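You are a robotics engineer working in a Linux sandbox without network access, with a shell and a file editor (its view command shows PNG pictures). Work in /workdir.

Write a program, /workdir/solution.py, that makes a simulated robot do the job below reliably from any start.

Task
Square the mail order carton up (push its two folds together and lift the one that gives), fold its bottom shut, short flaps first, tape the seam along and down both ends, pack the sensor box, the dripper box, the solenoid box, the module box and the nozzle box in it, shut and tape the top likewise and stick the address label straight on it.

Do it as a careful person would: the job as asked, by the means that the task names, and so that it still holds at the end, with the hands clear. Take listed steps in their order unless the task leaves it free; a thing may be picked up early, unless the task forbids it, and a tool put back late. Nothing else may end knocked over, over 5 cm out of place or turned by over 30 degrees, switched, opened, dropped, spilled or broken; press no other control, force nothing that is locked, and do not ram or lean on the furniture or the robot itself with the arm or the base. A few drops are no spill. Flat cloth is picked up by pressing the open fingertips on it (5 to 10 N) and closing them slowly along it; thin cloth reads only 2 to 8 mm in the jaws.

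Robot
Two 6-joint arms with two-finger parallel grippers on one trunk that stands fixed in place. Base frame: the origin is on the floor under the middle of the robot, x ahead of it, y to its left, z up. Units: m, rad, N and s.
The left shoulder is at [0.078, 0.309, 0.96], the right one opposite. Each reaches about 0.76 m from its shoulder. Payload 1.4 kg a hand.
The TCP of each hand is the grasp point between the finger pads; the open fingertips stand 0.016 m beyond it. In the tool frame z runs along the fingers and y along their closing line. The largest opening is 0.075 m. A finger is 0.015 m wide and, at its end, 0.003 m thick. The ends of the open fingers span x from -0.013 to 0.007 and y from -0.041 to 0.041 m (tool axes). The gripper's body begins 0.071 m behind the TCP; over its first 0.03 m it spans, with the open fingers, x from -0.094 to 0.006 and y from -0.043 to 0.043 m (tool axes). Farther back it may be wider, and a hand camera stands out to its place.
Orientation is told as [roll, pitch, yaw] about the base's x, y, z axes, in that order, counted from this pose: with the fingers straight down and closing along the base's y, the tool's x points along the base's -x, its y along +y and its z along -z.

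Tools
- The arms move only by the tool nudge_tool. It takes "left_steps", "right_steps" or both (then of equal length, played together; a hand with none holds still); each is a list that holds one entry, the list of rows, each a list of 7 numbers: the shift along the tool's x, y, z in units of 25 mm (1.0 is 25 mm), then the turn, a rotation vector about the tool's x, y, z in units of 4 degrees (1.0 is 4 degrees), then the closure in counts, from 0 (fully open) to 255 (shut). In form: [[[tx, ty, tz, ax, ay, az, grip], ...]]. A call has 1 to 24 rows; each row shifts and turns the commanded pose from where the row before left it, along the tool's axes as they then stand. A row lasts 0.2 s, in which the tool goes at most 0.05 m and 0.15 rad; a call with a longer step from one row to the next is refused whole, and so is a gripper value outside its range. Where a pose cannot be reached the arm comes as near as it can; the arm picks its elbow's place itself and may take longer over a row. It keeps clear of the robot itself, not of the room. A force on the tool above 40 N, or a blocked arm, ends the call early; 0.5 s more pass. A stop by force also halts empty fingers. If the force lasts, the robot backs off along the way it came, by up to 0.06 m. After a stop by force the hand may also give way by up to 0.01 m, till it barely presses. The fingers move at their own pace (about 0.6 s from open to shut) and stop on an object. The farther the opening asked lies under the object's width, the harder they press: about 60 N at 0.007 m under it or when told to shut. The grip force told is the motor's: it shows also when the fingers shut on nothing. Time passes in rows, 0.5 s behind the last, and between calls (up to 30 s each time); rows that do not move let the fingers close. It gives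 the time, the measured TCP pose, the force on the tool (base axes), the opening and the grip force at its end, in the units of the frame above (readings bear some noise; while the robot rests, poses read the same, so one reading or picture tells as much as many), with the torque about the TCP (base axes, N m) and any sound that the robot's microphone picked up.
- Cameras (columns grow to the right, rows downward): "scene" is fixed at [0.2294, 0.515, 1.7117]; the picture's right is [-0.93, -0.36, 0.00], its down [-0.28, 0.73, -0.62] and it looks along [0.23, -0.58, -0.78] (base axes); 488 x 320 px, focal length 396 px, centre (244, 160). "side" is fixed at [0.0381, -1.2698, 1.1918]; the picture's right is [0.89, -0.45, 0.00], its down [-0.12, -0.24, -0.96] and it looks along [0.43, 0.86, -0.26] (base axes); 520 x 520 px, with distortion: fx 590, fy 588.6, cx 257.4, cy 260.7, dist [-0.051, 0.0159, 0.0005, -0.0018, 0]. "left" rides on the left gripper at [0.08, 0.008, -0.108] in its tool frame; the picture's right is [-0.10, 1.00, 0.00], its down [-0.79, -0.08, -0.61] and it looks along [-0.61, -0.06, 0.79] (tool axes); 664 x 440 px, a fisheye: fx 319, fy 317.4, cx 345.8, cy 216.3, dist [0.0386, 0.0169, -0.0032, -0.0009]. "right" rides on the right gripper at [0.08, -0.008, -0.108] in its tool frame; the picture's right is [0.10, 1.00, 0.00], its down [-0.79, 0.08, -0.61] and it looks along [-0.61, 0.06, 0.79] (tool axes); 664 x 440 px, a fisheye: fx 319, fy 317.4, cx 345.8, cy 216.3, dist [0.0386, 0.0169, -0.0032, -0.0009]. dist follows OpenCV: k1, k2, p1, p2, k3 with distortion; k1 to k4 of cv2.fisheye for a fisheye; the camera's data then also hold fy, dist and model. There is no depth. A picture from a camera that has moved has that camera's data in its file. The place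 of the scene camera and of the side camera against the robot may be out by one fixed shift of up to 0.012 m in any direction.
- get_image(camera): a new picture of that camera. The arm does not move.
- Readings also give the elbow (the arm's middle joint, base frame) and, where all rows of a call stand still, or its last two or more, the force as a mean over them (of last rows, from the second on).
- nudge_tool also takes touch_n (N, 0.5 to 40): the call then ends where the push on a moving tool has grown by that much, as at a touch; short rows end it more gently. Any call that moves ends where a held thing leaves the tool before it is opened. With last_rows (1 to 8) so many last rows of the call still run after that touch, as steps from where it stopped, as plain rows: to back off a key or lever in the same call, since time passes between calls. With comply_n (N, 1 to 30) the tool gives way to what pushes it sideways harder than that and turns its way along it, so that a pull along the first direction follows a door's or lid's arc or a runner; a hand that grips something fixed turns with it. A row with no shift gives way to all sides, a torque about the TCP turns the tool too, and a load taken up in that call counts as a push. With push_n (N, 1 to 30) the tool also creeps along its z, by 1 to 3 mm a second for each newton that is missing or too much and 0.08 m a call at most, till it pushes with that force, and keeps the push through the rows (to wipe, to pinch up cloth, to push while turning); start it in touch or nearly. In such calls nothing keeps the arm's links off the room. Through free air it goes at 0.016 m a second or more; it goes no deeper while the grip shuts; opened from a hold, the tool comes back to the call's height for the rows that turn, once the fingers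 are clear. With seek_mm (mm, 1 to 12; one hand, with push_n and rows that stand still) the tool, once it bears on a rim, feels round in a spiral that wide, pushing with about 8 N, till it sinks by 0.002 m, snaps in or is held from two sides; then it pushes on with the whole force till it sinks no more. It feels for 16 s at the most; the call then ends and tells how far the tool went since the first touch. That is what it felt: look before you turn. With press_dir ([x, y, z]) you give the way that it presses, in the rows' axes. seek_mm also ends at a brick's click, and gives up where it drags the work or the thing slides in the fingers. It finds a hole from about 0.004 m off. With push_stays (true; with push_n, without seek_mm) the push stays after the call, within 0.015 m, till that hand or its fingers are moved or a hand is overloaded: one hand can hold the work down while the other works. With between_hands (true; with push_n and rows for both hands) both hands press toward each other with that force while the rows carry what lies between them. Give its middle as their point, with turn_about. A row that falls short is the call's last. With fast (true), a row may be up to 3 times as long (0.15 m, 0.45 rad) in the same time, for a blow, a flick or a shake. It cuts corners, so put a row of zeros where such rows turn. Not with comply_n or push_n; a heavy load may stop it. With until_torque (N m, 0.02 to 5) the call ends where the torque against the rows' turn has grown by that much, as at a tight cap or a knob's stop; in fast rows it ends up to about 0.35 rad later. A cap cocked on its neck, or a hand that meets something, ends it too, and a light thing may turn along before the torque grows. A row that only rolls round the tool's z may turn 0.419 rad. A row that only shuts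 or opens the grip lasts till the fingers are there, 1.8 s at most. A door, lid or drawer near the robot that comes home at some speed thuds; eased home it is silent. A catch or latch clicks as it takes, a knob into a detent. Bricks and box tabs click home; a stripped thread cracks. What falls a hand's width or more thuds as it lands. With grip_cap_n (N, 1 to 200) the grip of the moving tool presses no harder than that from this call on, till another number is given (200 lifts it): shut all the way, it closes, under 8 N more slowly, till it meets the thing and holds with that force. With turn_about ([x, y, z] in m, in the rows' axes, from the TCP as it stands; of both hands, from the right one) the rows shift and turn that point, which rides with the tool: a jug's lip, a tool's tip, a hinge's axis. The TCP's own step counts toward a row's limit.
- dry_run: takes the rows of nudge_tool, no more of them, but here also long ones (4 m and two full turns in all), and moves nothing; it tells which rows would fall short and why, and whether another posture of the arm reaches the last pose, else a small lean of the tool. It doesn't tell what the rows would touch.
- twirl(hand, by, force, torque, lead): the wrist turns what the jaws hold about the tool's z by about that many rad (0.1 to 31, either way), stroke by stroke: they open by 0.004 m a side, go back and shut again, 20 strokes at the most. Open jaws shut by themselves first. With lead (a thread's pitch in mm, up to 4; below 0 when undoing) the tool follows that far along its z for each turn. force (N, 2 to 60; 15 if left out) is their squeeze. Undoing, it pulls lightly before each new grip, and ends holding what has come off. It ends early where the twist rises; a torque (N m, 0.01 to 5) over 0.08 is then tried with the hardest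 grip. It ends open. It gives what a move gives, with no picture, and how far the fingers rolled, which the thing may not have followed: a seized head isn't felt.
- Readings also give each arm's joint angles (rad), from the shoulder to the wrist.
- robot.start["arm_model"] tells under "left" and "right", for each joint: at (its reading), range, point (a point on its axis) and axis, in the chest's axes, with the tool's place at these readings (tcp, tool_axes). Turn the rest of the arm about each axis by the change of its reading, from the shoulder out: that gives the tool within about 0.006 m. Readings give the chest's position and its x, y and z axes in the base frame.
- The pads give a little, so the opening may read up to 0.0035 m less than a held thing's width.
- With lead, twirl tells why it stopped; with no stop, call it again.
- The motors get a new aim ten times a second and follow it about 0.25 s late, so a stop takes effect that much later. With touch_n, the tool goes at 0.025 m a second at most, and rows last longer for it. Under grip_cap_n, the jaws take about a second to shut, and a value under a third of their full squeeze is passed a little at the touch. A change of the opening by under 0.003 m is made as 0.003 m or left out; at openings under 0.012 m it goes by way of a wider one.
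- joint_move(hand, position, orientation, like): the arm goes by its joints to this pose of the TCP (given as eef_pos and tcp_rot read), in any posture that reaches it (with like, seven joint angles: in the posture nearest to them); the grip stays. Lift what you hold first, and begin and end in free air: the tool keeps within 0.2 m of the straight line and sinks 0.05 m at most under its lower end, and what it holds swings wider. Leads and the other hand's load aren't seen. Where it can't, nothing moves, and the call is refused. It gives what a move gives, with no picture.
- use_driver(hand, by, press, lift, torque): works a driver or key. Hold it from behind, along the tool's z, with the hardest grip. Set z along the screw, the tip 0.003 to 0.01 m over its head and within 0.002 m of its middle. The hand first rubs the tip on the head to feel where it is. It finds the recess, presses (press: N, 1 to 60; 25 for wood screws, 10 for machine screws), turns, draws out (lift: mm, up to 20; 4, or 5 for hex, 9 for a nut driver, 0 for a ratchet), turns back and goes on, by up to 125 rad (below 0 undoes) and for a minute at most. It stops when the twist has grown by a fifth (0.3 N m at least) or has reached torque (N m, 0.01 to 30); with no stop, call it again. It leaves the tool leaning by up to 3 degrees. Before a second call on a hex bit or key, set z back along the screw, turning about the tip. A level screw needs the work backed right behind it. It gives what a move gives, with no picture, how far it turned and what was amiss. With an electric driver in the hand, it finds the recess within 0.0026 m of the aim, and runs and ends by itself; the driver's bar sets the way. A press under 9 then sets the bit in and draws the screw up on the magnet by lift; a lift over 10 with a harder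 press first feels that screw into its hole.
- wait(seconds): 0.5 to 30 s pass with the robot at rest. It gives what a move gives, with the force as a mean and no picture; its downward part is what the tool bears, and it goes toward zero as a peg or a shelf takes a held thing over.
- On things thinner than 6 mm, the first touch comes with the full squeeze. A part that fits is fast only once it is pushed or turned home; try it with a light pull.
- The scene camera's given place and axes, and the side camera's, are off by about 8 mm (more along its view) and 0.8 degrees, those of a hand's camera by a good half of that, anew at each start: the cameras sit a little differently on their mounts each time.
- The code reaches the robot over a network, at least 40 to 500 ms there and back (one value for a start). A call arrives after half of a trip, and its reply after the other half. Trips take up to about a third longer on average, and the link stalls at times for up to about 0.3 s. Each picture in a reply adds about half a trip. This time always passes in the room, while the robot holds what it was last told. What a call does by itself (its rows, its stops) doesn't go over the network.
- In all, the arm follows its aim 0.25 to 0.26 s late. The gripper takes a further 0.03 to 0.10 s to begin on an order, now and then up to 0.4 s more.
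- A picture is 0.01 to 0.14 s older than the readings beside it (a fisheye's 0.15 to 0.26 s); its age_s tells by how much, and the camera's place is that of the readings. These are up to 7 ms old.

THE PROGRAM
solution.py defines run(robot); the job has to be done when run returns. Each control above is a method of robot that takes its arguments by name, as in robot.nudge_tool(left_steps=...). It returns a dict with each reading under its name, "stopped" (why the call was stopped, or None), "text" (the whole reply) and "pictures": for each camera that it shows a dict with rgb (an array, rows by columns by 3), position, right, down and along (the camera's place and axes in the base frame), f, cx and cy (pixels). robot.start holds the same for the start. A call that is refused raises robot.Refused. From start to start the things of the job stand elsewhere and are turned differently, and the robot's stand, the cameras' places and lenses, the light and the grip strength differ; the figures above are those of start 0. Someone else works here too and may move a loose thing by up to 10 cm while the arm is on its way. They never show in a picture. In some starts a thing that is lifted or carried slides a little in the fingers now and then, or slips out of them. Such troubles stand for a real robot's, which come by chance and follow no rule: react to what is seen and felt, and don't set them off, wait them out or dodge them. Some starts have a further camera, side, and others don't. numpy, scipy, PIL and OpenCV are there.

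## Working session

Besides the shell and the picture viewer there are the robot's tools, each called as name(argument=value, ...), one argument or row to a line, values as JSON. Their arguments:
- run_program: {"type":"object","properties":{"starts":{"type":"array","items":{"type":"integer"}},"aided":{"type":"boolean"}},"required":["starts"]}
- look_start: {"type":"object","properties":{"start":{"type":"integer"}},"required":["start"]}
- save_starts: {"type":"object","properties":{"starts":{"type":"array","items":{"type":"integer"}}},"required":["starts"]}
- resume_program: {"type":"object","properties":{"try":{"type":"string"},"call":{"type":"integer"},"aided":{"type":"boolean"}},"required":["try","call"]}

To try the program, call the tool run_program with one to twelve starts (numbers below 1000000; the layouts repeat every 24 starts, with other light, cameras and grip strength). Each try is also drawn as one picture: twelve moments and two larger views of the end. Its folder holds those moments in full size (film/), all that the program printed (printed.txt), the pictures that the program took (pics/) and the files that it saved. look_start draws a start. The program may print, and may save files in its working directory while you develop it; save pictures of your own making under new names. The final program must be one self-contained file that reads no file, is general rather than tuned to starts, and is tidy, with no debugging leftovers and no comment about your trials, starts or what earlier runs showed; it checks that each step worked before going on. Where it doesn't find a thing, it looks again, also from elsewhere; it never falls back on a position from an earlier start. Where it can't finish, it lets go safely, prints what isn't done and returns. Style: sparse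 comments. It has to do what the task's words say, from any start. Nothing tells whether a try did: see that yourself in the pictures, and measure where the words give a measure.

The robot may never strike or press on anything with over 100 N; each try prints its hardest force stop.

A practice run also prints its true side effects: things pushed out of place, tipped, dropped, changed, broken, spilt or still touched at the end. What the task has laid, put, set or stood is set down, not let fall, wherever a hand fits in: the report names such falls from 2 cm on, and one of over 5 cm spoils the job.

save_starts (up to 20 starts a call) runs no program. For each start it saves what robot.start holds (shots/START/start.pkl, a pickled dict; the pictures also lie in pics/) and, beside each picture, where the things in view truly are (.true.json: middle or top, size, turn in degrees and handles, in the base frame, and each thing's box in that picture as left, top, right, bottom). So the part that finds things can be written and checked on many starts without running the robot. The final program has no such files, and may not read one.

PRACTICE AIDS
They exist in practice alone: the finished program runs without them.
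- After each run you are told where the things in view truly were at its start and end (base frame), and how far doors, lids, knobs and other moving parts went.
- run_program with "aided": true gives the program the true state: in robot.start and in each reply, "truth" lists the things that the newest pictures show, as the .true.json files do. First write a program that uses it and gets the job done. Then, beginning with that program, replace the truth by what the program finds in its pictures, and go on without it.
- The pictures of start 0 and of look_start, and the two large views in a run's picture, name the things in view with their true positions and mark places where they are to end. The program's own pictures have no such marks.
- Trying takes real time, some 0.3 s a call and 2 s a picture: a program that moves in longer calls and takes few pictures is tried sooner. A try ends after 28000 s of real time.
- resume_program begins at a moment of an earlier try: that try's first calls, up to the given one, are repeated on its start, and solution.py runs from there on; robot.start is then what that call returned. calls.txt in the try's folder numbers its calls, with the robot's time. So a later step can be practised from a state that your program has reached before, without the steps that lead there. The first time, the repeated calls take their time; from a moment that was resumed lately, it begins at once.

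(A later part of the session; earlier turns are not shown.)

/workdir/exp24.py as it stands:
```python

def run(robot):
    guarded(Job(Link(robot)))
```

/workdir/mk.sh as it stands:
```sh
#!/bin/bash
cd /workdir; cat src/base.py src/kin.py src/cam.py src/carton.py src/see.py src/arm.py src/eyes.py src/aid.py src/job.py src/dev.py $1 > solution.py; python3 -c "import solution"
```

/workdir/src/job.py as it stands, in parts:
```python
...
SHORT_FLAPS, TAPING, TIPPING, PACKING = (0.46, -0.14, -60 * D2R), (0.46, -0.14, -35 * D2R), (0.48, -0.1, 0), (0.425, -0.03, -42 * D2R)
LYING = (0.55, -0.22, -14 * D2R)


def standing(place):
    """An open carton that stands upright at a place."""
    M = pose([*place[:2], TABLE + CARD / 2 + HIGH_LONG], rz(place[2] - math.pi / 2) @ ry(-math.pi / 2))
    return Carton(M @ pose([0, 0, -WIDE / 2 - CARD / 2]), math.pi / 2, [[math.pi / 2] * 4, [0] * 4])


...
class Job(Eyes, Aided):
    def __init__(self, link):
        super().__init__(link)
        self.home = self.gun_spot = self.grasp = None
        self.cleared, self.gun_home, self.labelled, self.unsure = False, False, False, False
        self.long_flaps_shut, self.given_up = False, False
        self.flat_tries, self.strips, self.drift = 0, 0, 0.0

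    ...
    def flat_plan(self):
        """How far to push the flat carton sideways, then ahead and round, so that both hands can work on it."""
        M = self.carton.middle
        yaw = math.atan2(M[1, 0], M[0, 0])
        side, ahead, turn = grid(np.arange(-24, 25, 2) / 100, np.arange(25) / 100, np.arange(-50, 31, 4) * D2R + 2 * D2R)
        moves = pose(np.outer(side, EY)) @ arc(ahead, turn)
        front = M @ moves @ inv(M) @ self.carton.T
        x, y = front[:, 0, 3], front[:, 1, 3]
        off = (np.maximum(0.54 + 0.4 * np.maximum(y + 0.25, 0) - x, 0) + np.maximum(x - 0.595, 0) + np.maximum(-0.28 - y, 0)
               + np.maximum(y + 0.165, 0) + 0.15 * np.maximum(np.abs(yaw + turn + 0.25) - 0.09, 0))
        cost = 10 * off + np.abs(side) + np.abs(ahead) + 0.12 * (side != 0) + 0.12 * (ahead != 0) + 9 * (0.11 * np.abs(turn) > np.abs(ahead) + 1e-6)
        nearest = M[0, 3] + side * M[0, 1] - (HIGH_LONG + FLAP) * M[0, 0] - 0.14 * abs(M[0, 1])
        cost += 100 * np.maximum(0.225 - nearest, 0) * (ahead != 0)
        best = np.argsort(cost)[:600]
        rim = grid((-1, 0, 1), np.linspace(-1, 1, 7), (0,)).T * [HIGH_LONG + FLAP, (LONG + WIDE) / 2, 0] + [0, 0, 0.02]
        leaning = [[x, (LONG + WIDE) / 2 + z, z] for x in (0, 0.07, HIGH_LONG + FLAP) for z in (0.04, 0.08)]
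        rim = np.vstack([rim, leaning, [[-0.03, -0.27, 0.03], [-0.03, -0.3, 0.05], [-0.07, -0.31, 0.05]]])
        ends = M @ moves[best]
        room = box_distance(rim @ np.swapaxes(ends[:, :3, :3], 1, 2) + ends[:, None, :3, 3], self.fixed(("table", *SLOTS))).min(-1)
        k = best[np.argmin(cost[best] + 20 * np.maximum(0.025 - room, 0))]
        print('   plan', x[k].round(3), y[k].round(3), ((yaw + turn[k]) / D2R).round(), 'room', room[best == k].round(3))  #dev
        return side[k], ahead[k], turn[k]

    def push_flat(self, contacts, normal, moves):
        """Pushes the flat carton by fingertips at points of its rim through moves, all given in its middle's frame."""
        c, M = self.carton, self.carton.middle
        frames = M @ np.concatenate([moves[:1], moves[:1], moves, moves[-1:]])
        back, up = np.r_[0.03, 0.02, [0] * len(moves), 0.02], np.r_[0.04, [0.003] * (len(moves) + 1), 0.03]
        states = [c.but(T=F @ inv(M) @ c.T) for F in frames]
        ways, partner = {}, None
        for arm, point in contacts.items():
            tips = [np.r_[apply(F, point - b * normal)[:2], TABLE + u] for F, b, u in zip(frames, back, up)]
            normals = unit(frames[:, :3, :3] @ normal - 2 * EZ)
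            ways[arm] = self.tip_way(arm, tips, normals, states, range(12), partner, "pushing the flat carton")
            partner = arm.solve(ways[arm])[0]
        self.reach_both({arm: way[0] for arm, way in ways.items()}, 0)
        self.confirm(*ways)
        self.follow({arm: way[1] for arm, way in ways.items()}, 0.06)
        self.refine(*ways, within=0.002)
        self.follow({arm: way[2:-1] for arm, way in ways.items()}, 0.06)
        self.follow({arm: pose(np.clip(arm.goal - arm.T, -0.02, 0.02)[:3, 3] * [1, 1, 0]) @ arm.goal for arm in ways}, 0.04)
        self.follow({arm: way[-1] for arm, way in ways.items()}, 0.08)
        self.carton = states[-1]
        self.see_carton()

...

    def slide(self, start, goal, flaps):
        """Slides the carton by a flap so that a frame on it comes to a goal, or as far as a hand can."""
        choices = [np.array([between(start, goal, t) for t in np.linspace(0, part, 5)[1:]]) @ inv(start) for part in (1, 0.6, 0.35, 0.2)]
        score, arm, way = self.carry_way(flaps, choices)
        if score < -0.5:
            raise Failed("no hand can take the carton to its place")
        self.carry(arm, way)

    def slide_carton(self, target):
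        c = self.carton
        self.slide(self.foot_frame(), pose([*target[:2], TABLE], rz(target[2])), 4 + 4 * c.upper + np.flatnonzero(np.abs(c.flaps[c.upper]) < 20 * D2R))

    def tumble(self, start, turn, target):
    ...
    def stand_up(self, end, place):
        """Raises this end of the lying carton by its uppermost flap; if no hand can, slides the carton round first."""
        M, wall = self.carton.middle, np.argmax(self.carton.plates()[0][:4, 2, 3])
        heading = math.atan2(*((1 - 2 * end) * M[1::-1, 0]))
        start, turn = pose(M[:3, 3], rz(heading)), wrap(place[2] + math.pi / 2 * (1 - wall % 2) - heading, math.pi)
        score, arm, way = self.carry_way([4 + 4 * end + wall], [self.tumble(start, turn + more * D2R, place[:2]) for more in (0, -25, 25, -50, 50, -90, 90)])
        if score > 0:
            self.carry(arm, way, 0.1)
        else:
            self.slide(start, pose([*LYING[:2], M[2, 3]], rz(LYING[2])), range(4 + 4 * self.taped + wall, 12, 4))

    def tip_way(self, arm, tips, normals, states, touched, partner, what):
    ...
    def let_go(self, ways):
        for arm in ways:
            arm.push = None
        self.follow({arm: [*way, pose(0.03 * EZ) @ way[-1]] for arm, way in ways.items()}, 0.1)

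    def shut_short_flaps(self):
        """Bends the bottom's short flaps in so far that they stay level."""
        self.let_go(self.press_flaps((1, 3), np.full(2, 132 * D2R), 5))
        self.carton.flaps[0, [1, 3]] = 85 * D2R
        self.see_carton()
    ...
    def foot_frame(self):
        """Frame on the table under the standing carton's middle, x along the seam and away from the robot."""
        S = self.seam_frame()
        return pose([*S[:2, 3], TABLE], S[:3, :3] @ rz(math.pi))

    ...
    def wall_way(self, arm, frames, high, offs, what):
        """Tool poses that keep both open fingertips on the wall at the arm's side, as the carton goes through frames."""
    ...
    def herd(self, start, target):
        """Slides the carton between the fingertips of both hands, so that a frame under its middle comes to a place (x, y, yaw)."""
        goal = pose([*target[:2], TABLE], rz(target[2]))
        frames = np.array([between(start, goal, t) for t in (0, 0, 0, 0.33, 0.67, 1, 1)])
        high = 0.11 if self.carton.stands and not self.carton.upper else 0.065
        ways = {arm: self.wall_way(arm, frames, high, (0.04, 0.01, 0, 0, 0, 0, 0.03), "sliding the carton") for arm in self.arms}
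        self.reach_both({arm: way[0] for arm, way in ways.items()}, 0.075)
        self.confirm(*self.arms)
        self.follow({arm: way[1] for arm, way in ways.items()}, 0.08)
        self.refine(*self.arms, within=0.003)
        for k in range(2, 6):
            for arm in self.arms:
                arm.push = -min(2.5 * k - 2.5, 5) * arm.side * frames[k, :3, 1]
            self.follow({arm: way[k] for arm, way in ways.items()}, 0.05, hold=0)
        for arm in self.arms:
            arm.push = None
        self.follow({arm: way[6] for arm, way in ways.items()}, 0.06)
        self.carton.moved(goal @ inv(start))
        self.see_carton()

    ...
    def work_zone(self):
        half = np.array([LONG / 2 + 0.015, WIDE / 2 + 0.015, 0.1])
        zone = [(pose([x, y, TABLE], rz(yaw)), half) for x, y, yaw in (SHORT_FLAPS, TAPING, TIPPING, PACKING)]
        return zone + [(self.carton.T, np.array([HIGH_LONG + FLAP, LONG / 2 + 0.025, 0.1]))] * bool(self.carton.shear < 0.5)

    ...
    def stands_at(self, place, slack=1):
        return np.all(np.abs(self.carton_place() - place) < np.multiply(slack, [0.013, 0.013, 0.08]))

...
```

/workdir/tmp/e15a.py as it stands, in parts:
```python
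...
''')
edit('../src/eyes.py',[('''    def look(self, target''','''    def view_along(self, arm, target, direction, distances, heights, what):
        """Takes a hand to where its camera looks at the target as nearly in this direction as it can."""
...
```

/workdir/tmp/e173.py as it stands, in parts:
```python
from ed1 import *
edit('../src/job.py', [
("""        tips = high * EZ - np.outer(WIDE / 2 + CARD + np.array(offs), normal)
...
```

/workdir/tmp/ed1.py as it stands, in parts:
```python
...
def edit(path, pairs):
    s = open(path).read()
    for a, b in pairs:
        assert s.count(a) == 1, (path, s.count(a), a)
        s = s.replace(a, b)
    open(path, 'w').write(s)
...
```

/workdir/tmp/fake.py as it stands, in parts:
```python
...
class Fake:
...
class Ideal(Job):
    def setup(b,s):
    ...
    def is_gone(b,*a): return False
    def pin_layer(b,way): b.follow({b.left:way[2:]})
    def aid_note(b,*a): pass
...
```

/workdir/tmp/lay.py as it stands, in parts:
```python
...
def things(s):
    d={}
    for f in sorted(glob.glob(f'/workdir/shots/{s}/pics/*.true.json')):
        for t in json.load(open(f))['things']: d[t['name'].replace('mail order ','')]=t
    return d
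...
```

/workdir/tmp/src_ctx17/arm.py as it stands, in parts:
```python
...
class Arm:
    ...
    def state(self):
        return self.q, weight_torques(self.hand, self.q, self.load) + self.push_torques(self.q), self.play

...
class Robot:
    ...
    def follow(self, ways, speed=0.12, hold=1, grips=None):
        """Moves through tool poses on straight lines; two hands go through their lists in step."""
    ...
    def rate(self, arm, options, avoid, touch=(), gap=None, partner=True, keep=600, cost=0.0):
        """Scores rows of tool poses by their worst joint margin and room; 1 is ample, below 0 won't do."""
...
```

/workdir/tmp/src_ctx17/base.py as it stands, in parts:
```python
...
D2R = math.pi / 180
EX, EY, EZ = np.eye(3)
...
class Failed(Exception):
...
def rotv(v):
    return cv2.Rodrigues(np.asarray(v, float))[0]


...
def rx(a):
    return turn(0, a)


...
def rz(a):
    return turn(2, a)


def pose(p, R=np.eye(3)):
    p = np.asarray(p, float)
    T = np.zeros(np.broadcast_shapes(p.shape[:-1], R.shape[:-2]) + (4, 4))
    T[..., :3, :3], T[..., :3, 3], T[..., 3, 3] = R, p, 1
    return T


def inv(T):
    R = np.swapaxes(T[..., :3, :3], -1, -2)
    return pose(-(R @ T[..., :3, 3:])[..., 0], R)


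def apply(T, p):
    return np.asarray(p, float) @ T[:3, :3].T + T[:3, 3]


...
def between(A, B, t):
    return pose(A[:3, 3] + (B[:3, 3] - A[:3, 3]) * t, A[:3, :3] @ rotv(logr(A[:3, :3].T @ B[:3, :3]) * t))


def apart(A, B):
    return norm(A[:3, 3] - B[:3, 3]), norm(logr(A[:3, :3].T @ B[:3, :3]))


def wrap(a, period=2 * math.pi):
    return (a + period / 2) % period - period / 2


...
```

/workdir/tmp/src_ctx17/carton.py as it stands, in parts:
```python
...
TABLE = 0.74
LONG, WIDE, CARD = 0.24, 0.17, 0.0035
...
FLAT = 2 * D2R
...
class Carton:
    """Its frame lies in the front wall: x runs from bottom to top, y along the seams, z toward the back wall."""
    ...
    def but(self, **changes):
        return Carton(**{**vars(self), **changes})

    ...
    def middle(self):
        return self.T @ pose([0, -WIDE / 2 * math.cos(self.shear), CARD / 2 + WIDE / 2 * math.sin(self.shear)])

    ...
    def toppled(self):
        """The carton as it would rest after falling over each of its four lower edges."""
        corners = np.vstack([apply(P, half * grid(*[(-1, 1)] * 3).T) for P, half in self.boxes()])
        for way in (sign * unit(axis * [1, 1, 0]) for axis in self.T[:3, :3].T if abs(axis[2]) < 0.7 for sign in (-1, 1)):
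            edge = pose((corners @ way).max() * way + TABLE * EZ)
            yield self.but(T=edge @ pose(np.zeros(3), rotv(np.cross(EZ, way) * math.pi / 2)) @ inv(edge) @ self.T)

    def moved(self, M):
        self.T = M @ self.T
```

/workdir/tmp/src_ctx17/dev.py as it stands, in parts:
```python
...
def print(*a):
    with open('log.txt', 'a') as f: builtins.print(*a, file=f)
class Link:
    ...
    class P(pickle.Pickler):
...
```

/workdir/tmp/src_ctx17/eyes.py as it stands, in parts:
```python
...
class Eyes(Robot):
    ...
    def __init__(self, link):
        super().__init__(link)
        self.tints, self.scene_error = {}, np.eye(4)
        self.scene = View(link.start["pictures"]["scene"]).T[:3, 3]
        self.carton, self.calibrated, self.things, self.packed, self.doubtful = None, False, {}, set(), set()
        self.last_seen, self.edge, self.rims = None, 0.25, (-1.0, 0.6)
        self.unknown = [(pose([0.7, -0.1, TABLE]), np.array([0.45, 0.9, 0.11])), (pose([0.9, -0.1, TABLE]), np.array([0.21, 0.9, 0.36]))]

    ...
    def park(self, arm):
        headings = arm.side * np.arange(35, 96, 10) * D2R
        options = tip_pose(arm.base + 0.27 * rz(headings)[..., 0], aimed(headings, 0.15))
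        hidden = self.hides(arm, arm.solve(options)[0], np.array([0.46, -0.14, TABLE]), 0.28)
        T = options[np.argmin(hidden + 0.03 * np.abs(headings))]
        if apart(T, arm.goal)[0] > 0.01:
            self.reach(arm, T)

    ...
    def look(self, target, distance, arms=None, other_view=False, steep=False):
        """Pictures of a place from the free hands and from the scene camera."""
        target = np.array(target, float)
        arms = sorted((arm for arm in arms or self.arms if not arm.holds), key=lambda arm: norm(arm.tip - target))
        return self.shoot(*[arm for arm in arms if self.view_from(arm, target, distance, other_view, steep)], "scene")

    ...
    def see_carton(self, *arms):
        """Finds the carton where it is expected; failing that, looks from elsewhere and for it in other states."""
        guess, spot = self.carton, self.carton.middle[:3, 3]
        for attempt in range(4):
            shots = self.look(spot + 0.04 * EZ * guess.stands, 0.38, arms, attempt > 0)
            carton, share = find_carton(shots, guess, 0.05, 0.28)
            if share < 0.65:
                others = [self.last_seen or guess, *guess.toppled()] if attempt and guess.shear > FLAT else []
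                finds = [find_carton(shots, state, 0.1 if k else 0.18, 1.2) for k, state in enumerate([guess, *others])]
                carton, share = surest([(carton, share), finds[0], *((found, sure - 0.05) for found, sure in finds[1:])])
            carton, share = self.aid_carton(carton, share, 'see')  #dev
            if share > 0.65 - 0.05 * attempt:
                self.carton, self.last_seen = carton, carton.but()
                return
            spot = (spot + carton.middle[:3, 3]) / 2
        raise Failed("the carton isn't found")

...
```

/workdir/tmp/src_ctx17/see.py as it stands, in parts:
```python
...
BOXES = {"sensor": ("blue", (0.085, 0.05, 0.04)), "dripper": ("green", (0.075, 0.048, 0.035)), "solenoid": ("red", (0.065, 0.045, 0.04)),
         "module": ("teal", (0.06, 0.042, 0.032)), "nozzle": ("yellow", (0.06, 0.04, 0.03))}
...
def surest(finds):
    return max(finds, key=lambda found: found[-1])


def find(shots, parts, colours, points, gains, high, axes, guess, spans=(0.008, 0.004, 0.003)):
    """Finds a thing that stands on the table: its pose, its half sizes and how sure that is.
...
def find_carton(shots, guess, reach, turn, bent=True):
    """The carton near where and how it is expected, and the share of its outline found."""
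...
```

```bash
cd /workdir/tmp && cat > e174.py <<'EOF'
from ed1 import *
edit('../src/job.py', [
("LYING = (0.55, -0.22, -14 * D2R)", "LYING = (0.56, -0.235, -22 * D2R)"),
("""        off = (np.maximum(0.54 + 0.4 * np.maximum(y + 0.25, 0) - x, 0) + np.maximum(x - 0.595, 0) + np.maximum(-0.28 - y, 0)
               + np.maximum(y + 0.165, 0) + 0.15 * np.maximum(np.abs(yaw + turn + 0.25) - 0.09, 0))
        cost = 10 * off + np.abs(side) + np.abs(ahead) + 0.12 * (side != 0) + 0.12 * (ahead != 0) + 9 * (0.11 * np.abs(turn) > np.abs(ahead) + 1e-6)
""", """        far = np.hypot(x - self.left.base[0], y - self.left.base[1])
        off = np.maximum(np.abs(np.c_[x, far, yaw + turn] - [0.575, 0.712, -0.26]) - [0.035, 0.012, 0.12], 0) @ [1, 1, 0.15]
        cost = 10 * off + np.abs(side) + ahead + 0.12 * (side != 0) + 0.12 * (ahead != 0) + 9 * (0.11 * np.abs(turn) > ahead + 1e-6)
        cost += (0.07 if self.carton.shear == FLAT else 0.15) * ((side != 0) | (ahead != 0))
"""),
("""        self.follow({arm: way[2:-1] for arm, way in ways.items()}, 0.06)
        self.follow({arm: pose(np.clip(arm.goal - arm.T, -0.02, 0.02)[:3, 3] * [1, 1, 0]) @ arm.goal for arm in ways}, 0.04)
""", """        for arm in ways:
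            arm.push = M[:3, :3] @ normal - 3.5 * EZ
        self.follow({arm: way[2:-1] for arm, way in ways.items()}, 0.06)
        print('      tips', *[(arm.tip - apply(arm.goal, arm.point)) * 1e3 for arm in ways])  #dev
        self.follow({arm: pose(np.clip(arm.goal - arm.T, -0.02, 0.02)[:3, 3] * [1, 1, 0]) @ arm.goal for arm in ways}, 0.04)
        for arm in ways:
            arm.push = None
"""),
("""        if score < -0.5:
            raise Failed("no hand can take the carton to its place")
        self.carry(arm, way)
""", """        if score > -0.2:
            self.carry(arm, way)
        return score > -0.2
"""),
("""so that a frame on it comes to a goal, or as far as a hand can.""", """so that a frame on it comes to a goal, or part of the way; tells whether a hand could."""),
("""        self.slide(self.foot_frame(), pose([*target[:2], TABLE], rz(target[2])), 4 + 4 * c.upper + np.flatnonzero(np.abs(c.flaps[c.upper]) < 20 * D2R))
""", """        if not self.slide(self.foot_frame(), target, 4 + 4 * c.upper + np.flatnonzero(np.abs(c.flaps[c.upper]) < 20 * D2R)):
            self.herd(self.foot_frame(), target)
"""),
("def slide(self, start, goal, flaps):", "def slide(self, start, target, flaps):"),
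("comes to a goal, or part", "comes to a place, or part"),
("between(start, goal, t) for t in np.linspace(0, part, 5)[1:]", "between(start, on_table(target), t) for t in np.linspace(0, part, 5)[1:]"),
("        goal = pose([*target[:2], TABLE], rz(target[2]))\n", "        goal = on_table(target)\n"),
("def standing(place):", "def on_table(place):\n    return pose([*place[:2], TABLE], rz(place[2]))\n\n\ndef standing(place):"),
("zone = [(pose([x, y, TABLE], rz(yaw)), half) for x, y, yaw in (SHORT_FLAPS, TAPING, TIPPING, PACKING)]", "zone = [(on_table(place), half) for place in (SHORT_FLAPS, TAPING, TIPPING, PACKING)]"),
("""        if score > 0:
            self.carry(arm, way, 0.1)
        else:
            self.slide(start, pose([*LYING[:2], M[2, 3]], rz(LYING[2])), range(4 + 4 * self.taped + wall, 12, 4))
""", """        off = wrap(heading - LYING[2])
        if score > 0:
            self.carry(arm, way, 0.1)
        elif abs(off) < 0.9 or not self.slide(on_table((*M[:2, 3], heading)), LYING, range(4 + 4 * self.taped + wall, 12, 4)):
            self.herd(on_table((*M[:2, 3], LYING[2] + wrap(off, math.pi))), np.add(LYING, [0, 0, -0.3 * (abs(off) > 2)]))
"""),
])
edit('../src/eyes.py', [
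("""                others = [self.last_seen or guess, *guess.toppled()] if attempt and guess.shear > FLAT else []
                finds = [find_carton(shots, state, 0.1 if k else 0.18, 1.2) for k, state in enumerate([guess, *others])]
                carton, share = surest([(carton, share), finds[0], *((found, sure - 0.05) for found, sure in finds[1:])])
""", """                states = [guess, self.last_seen or guess, *guess.toppled()] if (attempt or share < 0.4) and guess.shear > FLAT else [guess]
                finds = [(carton, share), *(find_carton(shots, state, 0.17, 1.2 + 0.4 * (guess.shear > FLAT)) for state in states)]
                doubts = [0, *(0.05 * (state is not guess) + np.dot(apart(found.middle, state.middle), [0.3, 0.05]) for state, (found, _) in zip(states, finds[1:]))]
                carton, share = finds[np.argmax([find[1] - doubt for find, doubt in zip(finds, doubts)])]
"""),
("shots = self.look(spot + 0.04 * EZ * guess.stands, 0.38, arms, attempt > 0)", "shots = self.look(spot + 0.04 * EZ * guess.stands, 0.38 + 0.07 * (self.unsure or attempt > 0), arms, attempt > 0)"),
("self.last_seen, self.edge, self.rims = None, 0.25, (-1.0, 0.6)", "self.last_seen, self.unsure, self.edge, self.rims = None, False, 0.25, (-1.0, 0.6)"),
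])
edit('../src/job.py', [("self.cleared, self.gun_home, self.labelled, self.unsure = False, False, False, False", "self.cleared, self.gun_home, self.labelled = False, False, False")])
edit('../src/carton.py', [("            yield self.but(T=edge @ pose(np.zeros(3), rotv(np.cross(EZ, way) * math.pi / 2)) @ inv(edge) @ self.T)",
"            yield self.but(T=edge @ pose(-0.1 * way, rotv(np.cross(EZ, way) * math.pi / 2)) @ inv(edge) @ self.T)"),
("as it would rest after falling over each of its four lower edges", "as it would rest after slipping and falling to each of its four sides")])
EOF
python3 e174.py; cd ..; ./mk.sh exp24.py; sed -i 's/b.follow({b.left:way\[2:\]})/b.follow({b.left:way})/' tmp/fake.py; cat > tmp/chain.py <<'EOF'
from fake import *
from builtins import print as P
class M(Ideal):
    def see_carton(b,*a): pass
    def herd(b,*a): b.did.append('herd'); super().herd(*a)
    def carry(b,arm,way,load=None): b.did.append(('up' if load else 'slide')+arm.hand[0]+str(b.pick)); super().carry(arm,way,load)
rng=np.random.default_rng(int(sys.argv[1]))
for i in range(int(sys.argv[2])):
    b=M(Link(Fake(0))); b.setup(0); b.things={k:v for k,v in b.things.items() if k not in BOXES}; b.did=[]
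    end=int(rng.random()<0.3); x,y=rng.uniform([0.42,-0.28],[0.58,-0.08]); h=rng.uniform(-180,180) if not end else rng.uniform(-170,-20); short=rng.random()<0.35
    c=Carton(pose([0,0,0],rz(h*D2R+end*math.pi)@rx(short*math.pi/2)),math.pi/2,taped=end); c.moved(pose([x,y,TABLE+CARD+(LONG if short else WIDE)/2]-c.middle[:3,3])); b.carton=c
    for a in b.arms: b.park(a)
    place=PACKING if end else (0.455,-0.12,-62*D2R)
    try:
        for k in range(8):
            if b.carton.stands and b.stands_at(place): break
            b.slide_carton(place) if b.carton.stands else b.stand_up(end,place)
    except Failed as e: b.did.append('FAIL '+str(e)[:40])
    P('end %d %.2f %.2f h %4.0f short %d'%(end,x,y,h,short),*b.did,flush=True)
EOF
(python3 tmp/chain.py 1 20 > tmp/a.txt 2>&1 & python3 tmp/chain.py 2 20 > tmp/b.txt 2>&1; wait); cat tmp/a.txt tmp/b.txt | sort -k2,2 -k6,6n
```

```text
                                 ~~~~~~~~~~^^^^^^^^^^^^^^^^^^^^^^^^^^^^^^^^^^^^^^^^^^^^
                     ~~~~~~^^^
    ~~~~~~~^^^^^^^^^^^^^^^^^^^^^^^^^^^^^^^^^^^^^^
    ~~~~~~~~~~^^^^^^^^
  File "/workdir/solution.py", line 1029, in route
  File "/workdir/solution.py", line 1037, in go
  File "/workdir/solution.py", line 1128, in reach
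  File "/workdir/solution.py", line 1143, in park
  File "/workdir/tmp/chain.py", line 12, in <module>
Traceback (most recent call last):
end 0 0.49 -0.22 h -162 short 0 herd FAIL the left arm has no posture for sliding 
end 0 0.50 -0.24 h -144 short 1 slider3 upl5 slidel1 slider0 slidel0
end 0 0.50 -0.14 h -141 short 1 upl5 slider1 slider0 slider0
end 0 0.50 -0.28 h -127 short 1 upl5 slidel1 slider0 slidel0
end 0 0.51 -0.22 h -122 short 0 upl0 slidel0
end 0 0.44 -0.20 h -107 short 1 upl5 slidel1 slider0 slidel0
end 0 0.45 -0.27 h  -81 short 0 upl0 slidel0
end 0 0.57 -0.14 h  -39 short 1 upr0 slidel0
end 0 0.51 -0.13 h  -33 short 1 upr0 slidel0
end 0 0.44 -0.19 h   -4 short 0 herd FAIL the left arm has no posture for sliding 
end 0 0.52 -0.11 h   -1 short 0 herd FAIL the left arm has no posture for sliding 
end 0 0.55 -0.20 h   18 short 1 upr0 slidel0
end 0 0.57 -0.13 h   27 short 0 upl0 slidel0
end 0 0.44 -0.19 h   61 short 0 slidel3 herd FAIL the left arm has no posture for sliding 
end 0 0.57 -0.23 h   68 short 0 upr4 slider0 slidel0
end 0 0.50 -0.10 h   99 short 1 upr0 slider0
end 0 0.44 -0.16 h  100 short 0 upr4 slider0 slidel0
end 0 0.51 -0.21 h  104 short 1 upr0 slider0
end 0 0.49 -0.10 h  121 short 0 upr3 slider0 slidel0
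end 0 0.50 -0.16 h  130 short 0 slidel3 upr4 slider0 slidel0
end 0 0.57 -0.25 h  162 short 1 slider2 slider1 upr0 slidel0
end 0 0.46 -0.18 h  173 short 0 herd FAIL the left arm has no posture for sliding 
end 1 0.47 -0.12 h -156 short 0 herd FAIL the left arm has no posture for sliding 
end 1 0.42 -0.11 h -153 short 1 upl4 slidel0 slidel0
end 1 0.45 -0.16 h -153 short 1 herd FAIL the left arm has no posture for sliding 
end 1 0.47 -0.09 h  -52 short 1 upr0 slidel0
end 1 0.56 -0.14 h  -43 short 0 upl0 slidel0
    corners = np.array([arm.q] + self.route(arm, end, avoid, gap if early else arm.gap))
    raise Failed("the %s arm finds no free way" % arm.hand)
    self.reach(arm, T)
    self.go(arm, T, self.everything(), gap, hold)
    for a in b.arms: b.park(a)
solution.Failed: the right arm finds no free way
```

```bash
cd /workdir && cat > tmp/map20.py <<'EOF'
from fake import *
from builtins import print as P
class M(Ideal):
    def choose(b,arm,options,avoid,touch=(),gap=None,partner=True,cost=0.0,what=''):
        score=b.rate(arm,options,avoid,touch,gap,partner,cost=cost); k=np.argmax(score+2*np.minimum(score-0.1,0)-cost-10*(score<-0.3)); b.sc.append((score[k],cost[k])); return k
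b=M(Link(Fake(0))); b.setup(0); b.things={}; b.edge=0.24
for high in (0.065,0.1):
  for yaw in (-30,-20,-8):
    P('yaw',yaw,high)
    for x in (0.52,0.55,0.58):
        out=[]
        for r in (0.66,0.68,0.70,0.72,0.74):
            y=0.3-math.sqrt(r*r-(x-0.06)**2); b.carton=Carton(pose([x,y,TABLE+CARD/2],rz(yaw*D2R)),math.pi/2); b.sc=[]
            for a in b.arms: b.wall_way(a,np.array([on_table((x,y,yaw*D2R))]*2),high,(0.03,0),'')
            out.append('%.1f/%.1f'%(b.sc[0][0]-9*(b.sc[0][1]>10),b.sc[1][0]-9*(b.sc[1][1]>10)))
        P(x,*out,flush=True)
EOF
python3 tmp/map20.py
```

```text
yaw -30 0.065
0.52 0.4/1.0 0.2/1.0 -0.0/1.0 -0.4/1.0 -9.0/1.0
0.55 -0.4/1.0 -8.0/1.0 -8.1/1.0 -8.7/1.0 -9.3/1.0
0.58 -8.0/1.0 -8.0/1.0 -8.5/1.0 -9.1/1.0 -11.4/1.0
yaw -20 0.065
0.52 1.0/1.0 1.0/1.0 1.0/1.0 1.0/0.9 1.0/0.5
0.55 1.0/1.0 1.0/1.0 1.0/1.0 1.0/1.0 0.7/1.0
0.58 1.0/1.0 0.9/1.0 0.7/1.0 0.5/1.0 0.1/1.0
yaw -8 0.065
0.52 1.0/0.8 1.0/0.3 1.0/1.0 1.0/1.0 1.0/1.0
0.55 1.0/1.0 1.0/1.0 1.0/0.5 1.0/1.0 1.0/1.0
0.58 1.0/1.0 1.0/1.0 1.0/1.0 1.0/0.6 1.0/0.1
yaw -30 0.1
0.52 0.8/1.0 0.6/1.0 0.2/1.0 -0.1/1.0 -0.4/1.0
0.55 0.9/1.0 0.5/1.0 0.1/1.0 -0.3/1.0 -9.5/1.0
0.58 0.1/1.0 -0.2/1.0 -8.7/1.0 -9.3/1.0 -10.4/1.0
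yaw -20 0.1
0.52 1.0/1.0 1.0/1.0 1.0/1.0 1.0/1.0 1.0/1.0
0.55 1.0/1.0 1.0/1.0 1.0/1.0 1.0/1.0 0.8/1.0
0.58 1.0/1.0 1.0/1.0 1.0/1.0 0.6/1.0 0.2/1.0
yaw -8 0.1
0.52 1.0/1.0 1.0/1.0 1.0/0.7 1.0/0.1 1.0/1.0
0.55 1.0/1.0 1.0/1.0 1.0/1.0 1.0/0.7 1.0/0.3
0.58 1.0/1.0 1.0/1.0 1.0/1.0 1.0/1.0 1.0/0.9
```

```bash
cd /workdir/tmp && cat > e175.py <<'EOF'
from ed1 import *
edit('../src/job.py', [
("LYING = (0.56, -0.235, -22 * D2R)", "LYING = (0.56, -0.205, -12 * D2R)"),
("""        off = wrap(heading - LYING[2])
        if score > 0:
            self.carry(arm, way, 0.1)
        elif abs(off) < 0.9 or not self.slide(on_table((*M[:2, 3], heading)), LYING, range(4 + 4 * self.taped + wall, 12, 4)):
            self.herd(on_table((*M[:2, 3], LYING[2] + wrap(off, math.pi))), np.add(LYING, [0, 0, -0.3 * (abs(off) > 2)]))
""", """        if score > 0:
            return self.carry(arm, way, 0.1)
        off, flaps = wrap(heading - LYING[2] - 0.5) + 0.5, range(4 + 4 * self.taped + wall, 12, 4)
        if abs(off) < 0.9 or not self.slide(on_table((*M[:2, 3], heading)), (*LYING[:2], heading - np.clip(off, -1.5, 1.5)), flaps):
            self.herd(on_table((*M[:2, 3], LYING[2] + wrap(off, math.pi))), LYING)
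"""),
])
EOF
python3 e175.py; cd ..; ./mk.sh exp24.py; sed -i 's/^    for a in b.arms: b.park(a)/    b.carton=None; [b.park(a) for a in b.arms]; b.carton=c/' tmp/chain.py
(python3 tmp/chain.py 1 40 > tmp/a.txt 2>&1 & python3 tmp/chain.py 2 40 > tmp/b.txt 2>&1; wait); cat tmp/a.txt tmp/b.txt | sort -k2,2 -k6,6n | awk 'NF>12 || /FAIL/'
```

```text
end 0 0.52 -0.09 h -164 short 0 herd slidel1 slidel1 upr4 slider0 slidel0
end 0 0.49 -0.22 h -162 short 0 herd slidel1 slidel1 upr4 slider0 slidel0
end 0 0.50 -0.24 h -144 short 1 slider2 upl5 slidel1 slider0 slidel0
end 0 0.46 -0.15 h  -50 short 0 herd FAIL the left arm's place is taken
end 0 0.48 -0.15 h  -43 short 0 herd FAIL the left arm has no posture for sliding 
end 0 0.44 -0.19 h   61 short 0 slidel3 slidel3 herd upl0 slidel0
end 0 0.52 -0.10 h   68 short 0 slidel3 slidel3 slidel0 upl0 slidel0
end 0 0.55 -0.27 h  172 short 0 slidel1 slidel1 upr4 slider0 slidel0
end 0 0.46 -0.18 h  173 short 0 herd slidel1 slidel1 upr4 slider0 slidel0
end 1 0.47 -0.12 h -156 short 0 herd herd herd herd herd herd herd herd
end 1 0.45 -0.16 h -153 short 1 herd herd herd herd herd herd herd herd
end 1 0.49 -0.12 h -152 short 0 herd herd herd herd herd herd herd herd
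end 1 0.50 -0.24 h -150 short 0 herd herd herd herd herd herd herd herd
end 1 0.42 -0.15 h  -62 short 0 herd FAIL the right arm has no posture for sliding
end 1 0.43 -0.23 h  -56 short 0 herd FAIL the right arm has no posture for sliding
end 1 0.45 -0.15 h  -49 short 0 herd FAIL the left arm's place is taken
```

```bash
cd /workdir && (python3 tmp/fake.py $(seq 0 11) > tmp/a.txt 2>&1 & python3 tmp/fake.py $(seq 12 23) > tmp/b.txt 2>&1; wait); cat tmp/a.txt tmp/b.txt | tr '\n' ' ' | sed 's/ \([0-9]*\)    END/\n\1 END/g' | cut -c1-300; echo; grep -h "   carry" tmp/fk*/log.txt | sort | awk '{k=$2" "$4" "($3<0.3?"low":"ok"); n[k]++} END{for(k in n) print k, n[k]}'
```

```text
0    END t 160 cpu 7 taped 0 packed 0 gun 0 label 0      File "/workdir/solution.py", line 2635, in guarded      File "/workdir/solution.py", line 2562, in work      File "/workdir/solution.py", line 2551, in attempt      File "/workdir/solution.py", line 1622, in square    TypeError: unsupported op
1 END t 153 cpu 15 taped 0 packed 0 gun 0 label 0      File "/workdir/solution.py", line 2635, in guarded      File "/workdir/solution.py", line 2562, in work      File "/workdir/solution.py", line 2551, in attempt      File "/workdir/solution.py", line 1622, in square    TypeError: unsupported oper
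2 END t 118 cpu 20 taped 0 packed 0 gun 0 label 0      File "/workdir/solution.py", line 2635, in guarded      File "/workdir/solution.py", line 2562, in work      File "/workdir/solution.py", line 2551, in attempt      File "/workdir/solution.py", line 1622, in square    TypeError: unsupported oper
3 END t 165 cpu 27 taped 0 packed 0 gun 0 label 0      File "/workdir/solution.py", line 2635, in guarded      File "/workdir/solution.py", line 2562, in work      File "/workdir/solution.py", line 2551, in attempt      File "/workdir/solution.py", line 1622, in square    TypeError: unsupported oper
4 END t 164 cpu 35 taped 0 packed 0 gun 0 label 0      File "/workdir/solution.py", line 2635, in guarded      File "/workdir/solution.py", line 2562, in work      File "/workdir/solution.py", line 2551, in attempt      File "/workdir/solution.py", line 1622, in square    TypeError: unsupported oper
5 END t 166 cpu 43 taped 0 packed 0 gun 0 label 0      File "/workdir/solution.py", line 2635, in guarded      File "/workdir/solution.py", line 2562, in work      File "/workdir/solution.py", line 2551, in attempt      File "/workdir/solution.py", line 1622, in square    TypeError: unsupported oper
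6 END t 130 cpu 49 taped 0 packed 0 gun 0 label 0      File "/workdir/solution.py", line 2635, in guarded      File "/workdir/solution.py", line 2562, in work      File "/workdir/solution.py", line 2551, in attempt      File "/workdir/solution.py", line 1622, in square    TypeError: unsupported oper
7 END t 127 cpu 56 taped 0 packed 0 gun 0 label 0      File "/workdir/solution.py", line 2635, in guarded      File "/workdir/solution.py", line 2562, in work      File "/workdir/solution.py", line 2551, in attempt      File "/workdir/solution.py", line 1622, in square    TypeError: unsupported oper
8 END t 154 cpu 66 taped 0 packed 0 gun 0 label 0      File "/workdir/solution.py", line 2635, in guarded      File "/workdir/solution.py", line 2562, in work      File "/workdir/solution.py", line 2551, in attempt      File "/workdir/solution.py", line 1622, in square    TypeError: unsupported oper
9 END t 127 cpu 74 taped 0 packed 0 gun 0 label 0      File "/workdir/solution.py", line 2635, in guarded      File "/workdir/solution.py", line 2562, in work      File "/workdir/solution.py", line 2551, in attempt      File "/workdir/solution.py", line 1622, in square    TypeError: unsupported oper
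10 END t 147 cpu 81 taped 0 packed 0 gun 0 label 0      File "/workdir/solution.py", line 2635, in guarded      File "/workdir/solution.py", line 2562, in work      File "/workdir/solution.py", line 2551, in attempt      File "/workdir/solution.py", line 1622, in square    TypeError: unsupported ope
11 END t 138 cpu 88 taped 0 packed 0 gun 0 label 0      File "/workdir/solution.py", line 2635, in guarded      File "/workdir/solution.py", line 2562, in work      File "/workdir/solution.py", line 2551, in attempt      File "/workdir/solution.py", line 1622, in square    TypeError: unsupported ope
12 END t 148 cpu 8 taped 0 packed 0 gun 0 label 0      File "/workdir/solution.py", line 2635, in guarded      File "/workdir/solution.py", line 2562, in work      File "/workdir/solution.py", line 2551, in attempt      File "/workdir/solution.py", line 1622, in square    TypeError: unsupported oper
13 END t 129 cpu 14 taped 0 packed 0 gun 0 label 0      File "/workdir/solution.py", line 2635, in guarded      File "/workdir/solution.py", line 2562, in work      File "/workdir/solution.py", line 2551, in attempt      File "/workdir/solution.py", line 1622, in square    TypeError: unsupported ope
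14 END t 138 cpu 20 taped 0 packed 0 gun 0 label 0      File "/workdir/solution.py", line 2635, in guarded      File "/workdir/solution.py", line 2562, in work      File "/workdir/solution.py", line 2551, in attempt      File "/workdir/solution.py", line 1622, in square    TypeError: unsupported ope
15 END t 108 cpu 26 taped 0 packed 0 gun 0 label 0      File "/workdir/solution.py", line 2635, in guarded      File "/workdir/solution.py", line 2562, in work      File "/workdir/solution.py", line 2551, in attempt      File "/workdir/solution.py", line 1622, in square    TypeError: unsupported ope
16 END t 147 cpu 33 taped 0 packed 0 gun 0 label 0      File "/workdir/solution.py", line 2635, in guarded      File "/workdir/solution.py", line 2562, in work      File "/workdir/solution.py", line 2551, in attempt      File "/workdir/solution.py", line 1622, in square    TypeError: unsupported ope
17 END t 144 cpu 41 taped 0 packed 0 gun 0 label 0      File "/workdir/solution.py", line 2635, in guarded      File "/workdir/solution.py", line 2562, in work      File "/workdir/solution.py", line 2551, in attempt      File "/workdir/solution.py", line 1622, in square    TypeError: unsupported ope
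18 END t 119 cpu 48 taped 0 packed 0 gun 0 label 0      File "/workdir/solution.py", line 2635, in guarded      File "/workdir/solution.py", line 2562, in work      File "/workdir/solution.py", line 2551, in attempt      File "/workdir/solution.py", line 1622, in square    TypeError: unsupported ope
19 END t 121 cpu 56 taped 0 packed 0 gun 0 label 0      File "/workdir/solution.py", line 2635, in guarded      File "/workdir/solution.py", line 2562, in work      File "/workdir/solution.py", line 2551, in attempt      File "/workdir/solution.py", line 1622, in square    TypeError: unsupported ope
20 END t 115 cpu 62 taped 0 packed 0 gun 0 label 0      File "/workdir/solution.py", line 2635, in guarded      File "/workdir/solution.py", line 2562, in work      File "/workdir/solution.py", line 2551, in attempt      File "/workdir/solution.py", line 1622, in square    TypeError: unsupported ope
21 END t 163 cpu 71 taped 0 packed 0 gun 0 label 0      File "/workdir/solution.py", line 2635, in guarded      File "/workdir/solution.py", line 2562, in work      File "/workdir/solution.py", line 2551, in attempt      File "/workdir/solution.py", line 1622, in square    TypeError: unsupported ope
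22 END t 135 cpu 80 taped 0 packed 0 gun 0 label 0      File "/workdir/solution.py", line 2635, in guarded      File "/workdir/solution.py", line 2562, in work      File "/workdir/solution.py", line 2551, in attempt      File "/workdir/solution.py", line 1622, in square    TypeError: unsupported ope
23 END t 176 cpu 89 taped 0 packed 0 gun 0 label 0      File "/workdir/solution.py", line 2635, in guarded      File "/workdir/solution.py", line 2562, in work      File "/workdir/solution.py", line 2551, in attempt      File "/workdir/solution.py", line 1622, in square    TypeError: unsupported ope
```

```bash
cd /workdir && sed -i '/def pin_layer/d' tmp/fake.py && cat > fk.sh <<'EOF'
(python3 tmp/fake.py $(seq 0 11) > tmp/a.txt 2>&1 & python3 tmp/fake.py $(seq 12 23) > tmp/b.txt 2>&1; wait); cat tmp/a.txt tmp/b.txt | tr '\n' ' ' | sed 's/ \([0-9]*\)    END/\n\1 END/g' > tmp/c.txt; grep -c "label 1 *$" tmp/c.txt; grep -v "label 1 *$" tmp/c.txt | cut -c1-400 | head -5
EOF
chmod +x fk.sh; ./fk.sh; grep -h "   carry" tmp/fk*/log.txt | sort | awk '{k=$2" "$4" "($3<0.3?"low":"ok"); n[k]++} END{for(k in n) print k, n[k]}'
```

```text
24
left 0 ok 192
```

run_program(
  starts=[1,3,4,7,10,11,12,13,14,15,16,17],
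  aided=true,
)

```text
start 1: the program ran to its end; ended at 508 s after 348 calls; force stops 0; side effects: none; picture: runs/085_start1/film.png
truly, at the start (base frame, m): mail order carton middle [0.48, -0.203, 0.742], turned -85.0 degrees; sensor box middle [0.508, 0.08, 0.76], turned 154.0 degrees; mail order carton inside top [0.435, -0.207, 0.828], turned -85.0 degrees; dripper box middle [0.369, 0.018, 0.757], turned 35.0 degrees; solenoid box middle [0.466, -0.02, 0.76], turned -9.0 degrees; module box middle [0.463, 0.249, 0.756], turned 141.0 degrees; nozzle box middle [0.623, 0.074, 0.755], turned 87.0 degrees; address label middle [0.678, -0.041, 0.815], turned -84.0 degrees; mail order carton left bottom flap middle [0.387, -0.175, 0.749], turned to 0.0 degrees (shut 90.0, open 0.0); mail order carton front bottom flap middle [0.386, -0.211, 0.742], turned to 0.0 degrees (shut 90.0, open 0.0); mail order carton back bottom flap middle [0.4, -0.38, 0.752], turned to 0.0 degrees (shut 90.0, open 0.0); mail order carton left wall middle [0.477, -0.168, 0.749], turned to 2.0 degrees (shut 90.0, open 0.0); mail order carton right bottom flap middle [0.406, -0.415, 0.745], turned to -0.0 degrees (shut 90.0, open 0.0); mail order carton back wall middle [0.493, -0.373, 0.752], turned to 178.0 degrees (shut 90.0, open 0.0); mail order carton right wall middle [0.496, -0.408, 0.745], turned to 2.0 degrees (shut 90.0, open 0.0); mail order carton left top flap middle [0.567, -0.161, 0.749], turned to 0.0 degrees (shut 90.0, open 0.0)
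truly, at the end (base frame, m): mail order carton middle [0.593, -0.207, 0.742], turned -114.0 degrees; sensor box middle [0.345, 0.322, 0.76], turned -175.0 degrees; mail order carton inside top [0.552, -0.189, 0.829], turned -114.0 degrees; dripper box middle [0.602, 0.349, 0.757], turned -175.0 degrees; solenoid box middle [0.596, 0.254, 0.76], turned -6.0 degrees; module box middle [0.463, 0.249, 0.756], turned 141.0 degrees; nozzle box middle [0.481, 0.347, 0.755], turned 157.0 degrees; address label middle [0.678, -0.041, 0.815], turned -84.0 degrees; mail order carton right bottom flap middle [0.428, -0.359, 0.746], turned to 1.0 degrees (shut 90.0, open 0.0); mail order carton back bottom flap middle [0.438, -0.325, 0.753], turned to -1.1 degrees (shut 90.0, open 0.0); red tape gun middle [0.502, -0.628, 0.769], turned 11.0 degrees; mail order carton right wall middle [0.51, -0.395, 0.745], turned to 2.0 degrees (shut 90.0, open 0.0); mail order carton back wall middle [0.524, -0.363, 0.752], turned to 178.0 degrees (shut 90.0, open 0.0)
truly, parts that move: mail order carton left bottom flap turns from 90 (shut) to 0 (open) degrees: 0 at the start, -0.2 to 4.3 on the way, 0.5 at the end; mail order carton front bottom flap turns from 90 (shut) to 0 (open) degrees: 0 at the start, -2.8 to 0.6 on the way, -0.1 at the end; mail order carton back bottom flap turns from 90 (shut) to 0 (open) degrees: 0 at the start, -2.7 to 0.4 on the way, -1.1 at the end; mail order carton left wall turns from 90 (shut) to 0 (open) degrees: 2 at the start, 2 to 26.1 on the way, 2 at the end; mail order carton right bottom flap turns from 90 (shut) to 0 (open) degrees: -0 at the start, -0.1 to 4.2 on the way, 1 at the end; mail order carton back wall turns from 90 (shut) to 0 (open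) degrees: 178 at the start, 153.9 to 178 on the way, 178 at the end; mail order carton right wall turns from 90 (shut) to 0 (open) degrees: 2 at the start, 2 to 26.1 on the way, 2 at the end; mail order carton left top flap turns from 90 (shut) to 0 (open) degrees: 0 at the start, -0.4 to 0.1 on the way, -0.4 at the end

start 3: the program ran to its end; ended at 1442 s after 596 calls; force stops 0; side effects: none; picture: runs/085_start3/film.png
truly, at the start (base frame, m): mail order carton middle [0.53, -0.245, 0.742], turned -90.0 degrees; sensor box middle [0.587, 0.0, 0.76], turned -88.0 degrees; mail order carton inside top [0.485, -0.245, 0.828], turned -90.0 degrees; dripper box middle [0.639, 0.126, 0.757], turned -41.0 degrees; solenoid box middle [0.43, 0.147, 0.76], turned -106.0 degrees; module box middle [0.412, -0.013, 0.756], turned 79.0 degrees; nozzle box middle [0.539, 0.147, 0.755], turned 47.0 degrees; address label middle [0.705, -0.005, 0.815], turned -90.0 degrees; mail order carton left bottom flap middle [0.44, -0.21, 0.749], turned to 0.0 degrees (shut 90.0, open 0.0); mail order carton front bottom flap middle [0.436, -0.245, 0.742], turned to 0.0 degrees (shut 90.0, open 0.0); mail order carton left wall middle [0.53, -0.21, 0.749], turned to 2.0 degrees (shut 90.0, open 0.0); mail order carton back bottom flap middle [0.436, -0.415, 0.752], turned to 0.0 degrees (shut 90.0, open 0.0); mail order carton left top flap middle [0.62, -0.21, 0.749], turned to 0.0 degrees (shut 90.0, open 0.0); mail order carton right bottom flap middle [0.44, -0.45, 0.745], turned to -0.0 degrees (shut 90.0, open 0.0); mail order carton front top flap middle [0.624, -0.245, 0.742], turned to 0.0 degrees (shut 90.0, open 0.0); mail order carton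 back wall middle [0.53, -0.415, 0.752], turned to 178.0 degrees (shut 90.0, open 0.0)
truly, at the end (base frame, m): mail order carton middle [0.38, -0.16, 0.876], turned -63.0 degrees; sensor box middle [0.56, 0.283, 0.76], turned 26.0 degrees; mail order carton inside top [0.457, -0.12, 0.921], turned -63.0 degrees; dripper box middle [0.639, 0.126, 0.757], turned -41.0 degrees; solenoid box middle [0.399, 0.281, 0.76], turned -156.0 degrees; module box middle [0.428, 0.186, 0.756], turned 133.0 degrees; nozzle box middle [0.539, 0.147, 0.755], turned 47.0 degrees; address label middle [0.705, -0.005, 0.815], turned -90.0 degrees; mail order carton front bottom flap middle [0.38, -0.16, 0.97], turned to -0.4 degrees (shut 90.0, open 0.0); mail order carton right bottom flap middle [0.521, -0.256, 0.966], turned to -1.3 degrees (shut 90.0, open 0.0); mail order carton right wall middle [0.521, -0.255, 0.876], turned to 71.2 degrees (shut 90.0, open 0.0); mail order carton front top flap middle [0.381, -0.16, 0.783], turned to 1.3 degrees (shut 90.0, open 0.0); mail order carton right top flap middle [0.521, -0.255, 0.787], turned to -0.0 degrees (shut 90.0, open 0.0); red tape gun middle [0.44, -0.698, 0.769], turned 10.0 degrees; mail order carton back bottom flap middle [0.552, -0.133, 0.97], turned to -1.3 degrees (shut 90.0, open 0.0); mail order carton back wall middle [0.552, -0.133, 0.876], turned to 108.8 degrees (shut 90.0, open 0.0)
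truly, parts that move: mail order carton left bottom flap turns from 90 (shut) to 0 (open) degrees: 0 at the start, -0.1 to 8.1 on the way, 1.1 at the end; mail order carton front bottom flap turns from 90 (shut) to 0 (open) degrees: 0 at the start, -3.2 to 5.6 on the way, -0.4 at the end; mail order carton left wall turns from 90 (shut) to 0 (open) degrees: 2 at the start, 2 to 92.2 on the way, 71.2 at the end; mail order carton back bottom flap turns from 90 (shut) to 0 (open) degrees: 0 at the start, -2.7 to 1.2 on the way, -1.3 at the end; mail order carton left top flap turns from 90 (shut) to 0 (open) degrees: 0 at the start, -1.2 to 1.3 on the way, -1.2 at the end; mail order carton right bottom flap turns from 90 (shut) to 0 (open) degrees: -0 at the start, -2.3 to 4.3 on the way, -1.3 at the end; mail order carton front top flap turns from 90 (shut) to 0 (open) degrees: 0 at the start, 0 to 1.3 on the way, 1.3 at the end; mail order carton back wall turns from 90 (shut) to 0 (open) degrees: 178 at the start, 45 to 178 on the way, 108.8 at the end

start 4: the program ran to its end; ended at 505 s after 301 calls; force stops 0; side effects: solenoid box was let fall 4 cm into its place; picture: runs/085_start4/film.png
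truly, at the start (base frame, m): mail order carton middle [0.46, -0.242, 0.742], turned -72.0 degrees; sensor box middle [0.558, -0.025, 0.76], turned 76.0 degrees; mail order carton inside top [0.418, -0.255, 0.828], turned -72.0 degrees; dripper box middle [0.46, 0.0, 0.757], turned -95.0 degrees; solenoid box middle [0.425, 0.097, 0.76], turned -121.0 degrees; module box middle [0.407, 0.188, 0.756], turned -84.0 degrees; nozzle box middle [0.659, 0.097, 0.755], turned 88.0 degrees; address label middle [0.752, -0.027, 0.815], turned -86.0 degrees; mail order carton left bottom flap middle [0.364, -0.236, 0.749], turned to 0.0 degrees (shut 90.0, open 0.0); mail order carton front bottom flap middle [0.371, -0.27, 0.742], turned to 0.0 degrees (shut 90.0, open 0.0); mail order carton left wall middle [0.45, -0.208, 0.749], turned to 2.0 degrees (shut 90.0, open 0.0); mail order carton left top flap middle [0.535, -0.181, 0.749], turned to 0.0 degrees (shut 90.0, open 0.0); mail order carton back bottom flap middle [0.423, -0.432, 0.752], turned to 0.0 degrees (shut 90.0, open 0.0); mail order carton front top flap middle [0.55, -0.213, 0.742], turned to 0.0 degrees (shut 90.0, open 0.0); mail order carton back wall middle [0.512, -0.403, 0.752], turned to 178.0 degrees (shut 90.0, open 0.0); mail order carton right bottom flap middle [0.437, -0.464, 0.745], turned to -0.0 degrees (shut 90.0, open 0.0)
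truly, at the end (base frame, m): mail order carton middle [0.46, -0.241, 0.742], turned -72.0 degrees; sensor box middle [0.558, -0.025, 0.76], turned 76.0 degrees; mail order carton inside top [0.417, -0.255, 0.828], turned -72.0 degrees; dripper box middle [0.46, 0.0, 0.757], turned -95.0 degrees; solenoid box middle [0.446, 0.213, 0.777], turned 180.0 degrees; module box middle [0.403, 0.188, 0.756], turned -83.0 degrees; nozzle box middle [0.526, 0.343, 0.755], turned -174.0 degrees; address label middle [0.752, -0.027, 0.815], turned -86.0 degrees; mail order carton back bottom flap middle [0.423, -0.431, 0.752], turned to 0.0 degrees (shut 90.0, open 0.0); mail order carton right bottom flap middle [0.437, -0.464, 0.745], turned to -0.0 degrees (shut 90.0, open 0.0)
truly, parts that move: mail order carton left bottom flap turns from 90 (shut) to 0 (open) degrees: 0 at the start, 0 to 0 on the way, 0 at the end; mail order carton front bottom flap turns from 90 (shut) to 0 (open) degrees: 0 at the start, 0 to 0 on the way, 0 at the end; mail order carton left wall turns from 90 (shut) to 0 (open) degrees: 2 at the start, 2 to 2 on the way, 2 at the end; mail order carton left top flap turns from 90 (shut) to 0 (open) degrees: 0 at the start, 0 to 0 on the way, 0 at the end; mail order carton back bottom flap turns from 90 (shut) to 0 (open) degrees: 0 at the start, 0 to 0 on the way, 0 at the end; mail order carton front top flap turns from 90 (shut) to 0 (open) degrees: 0 at the start, 0 to 0 on the way, 0 at the end; mail order carton back wall turns from 90 (shut) to 0 (open) degrees: 178 at the start, 178 to 178 on the way, 178 at the end; mail order carton right bottom flap turns from 90 (shut) to 0 (open) degrees: -0 at the start, -0 to -0 on the way, -0 at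 the end

start 7: the program ran to its end; ended at 1307 s after 529 calls; force stops 0; side effects: none; picture: runs/085_start7/film.png
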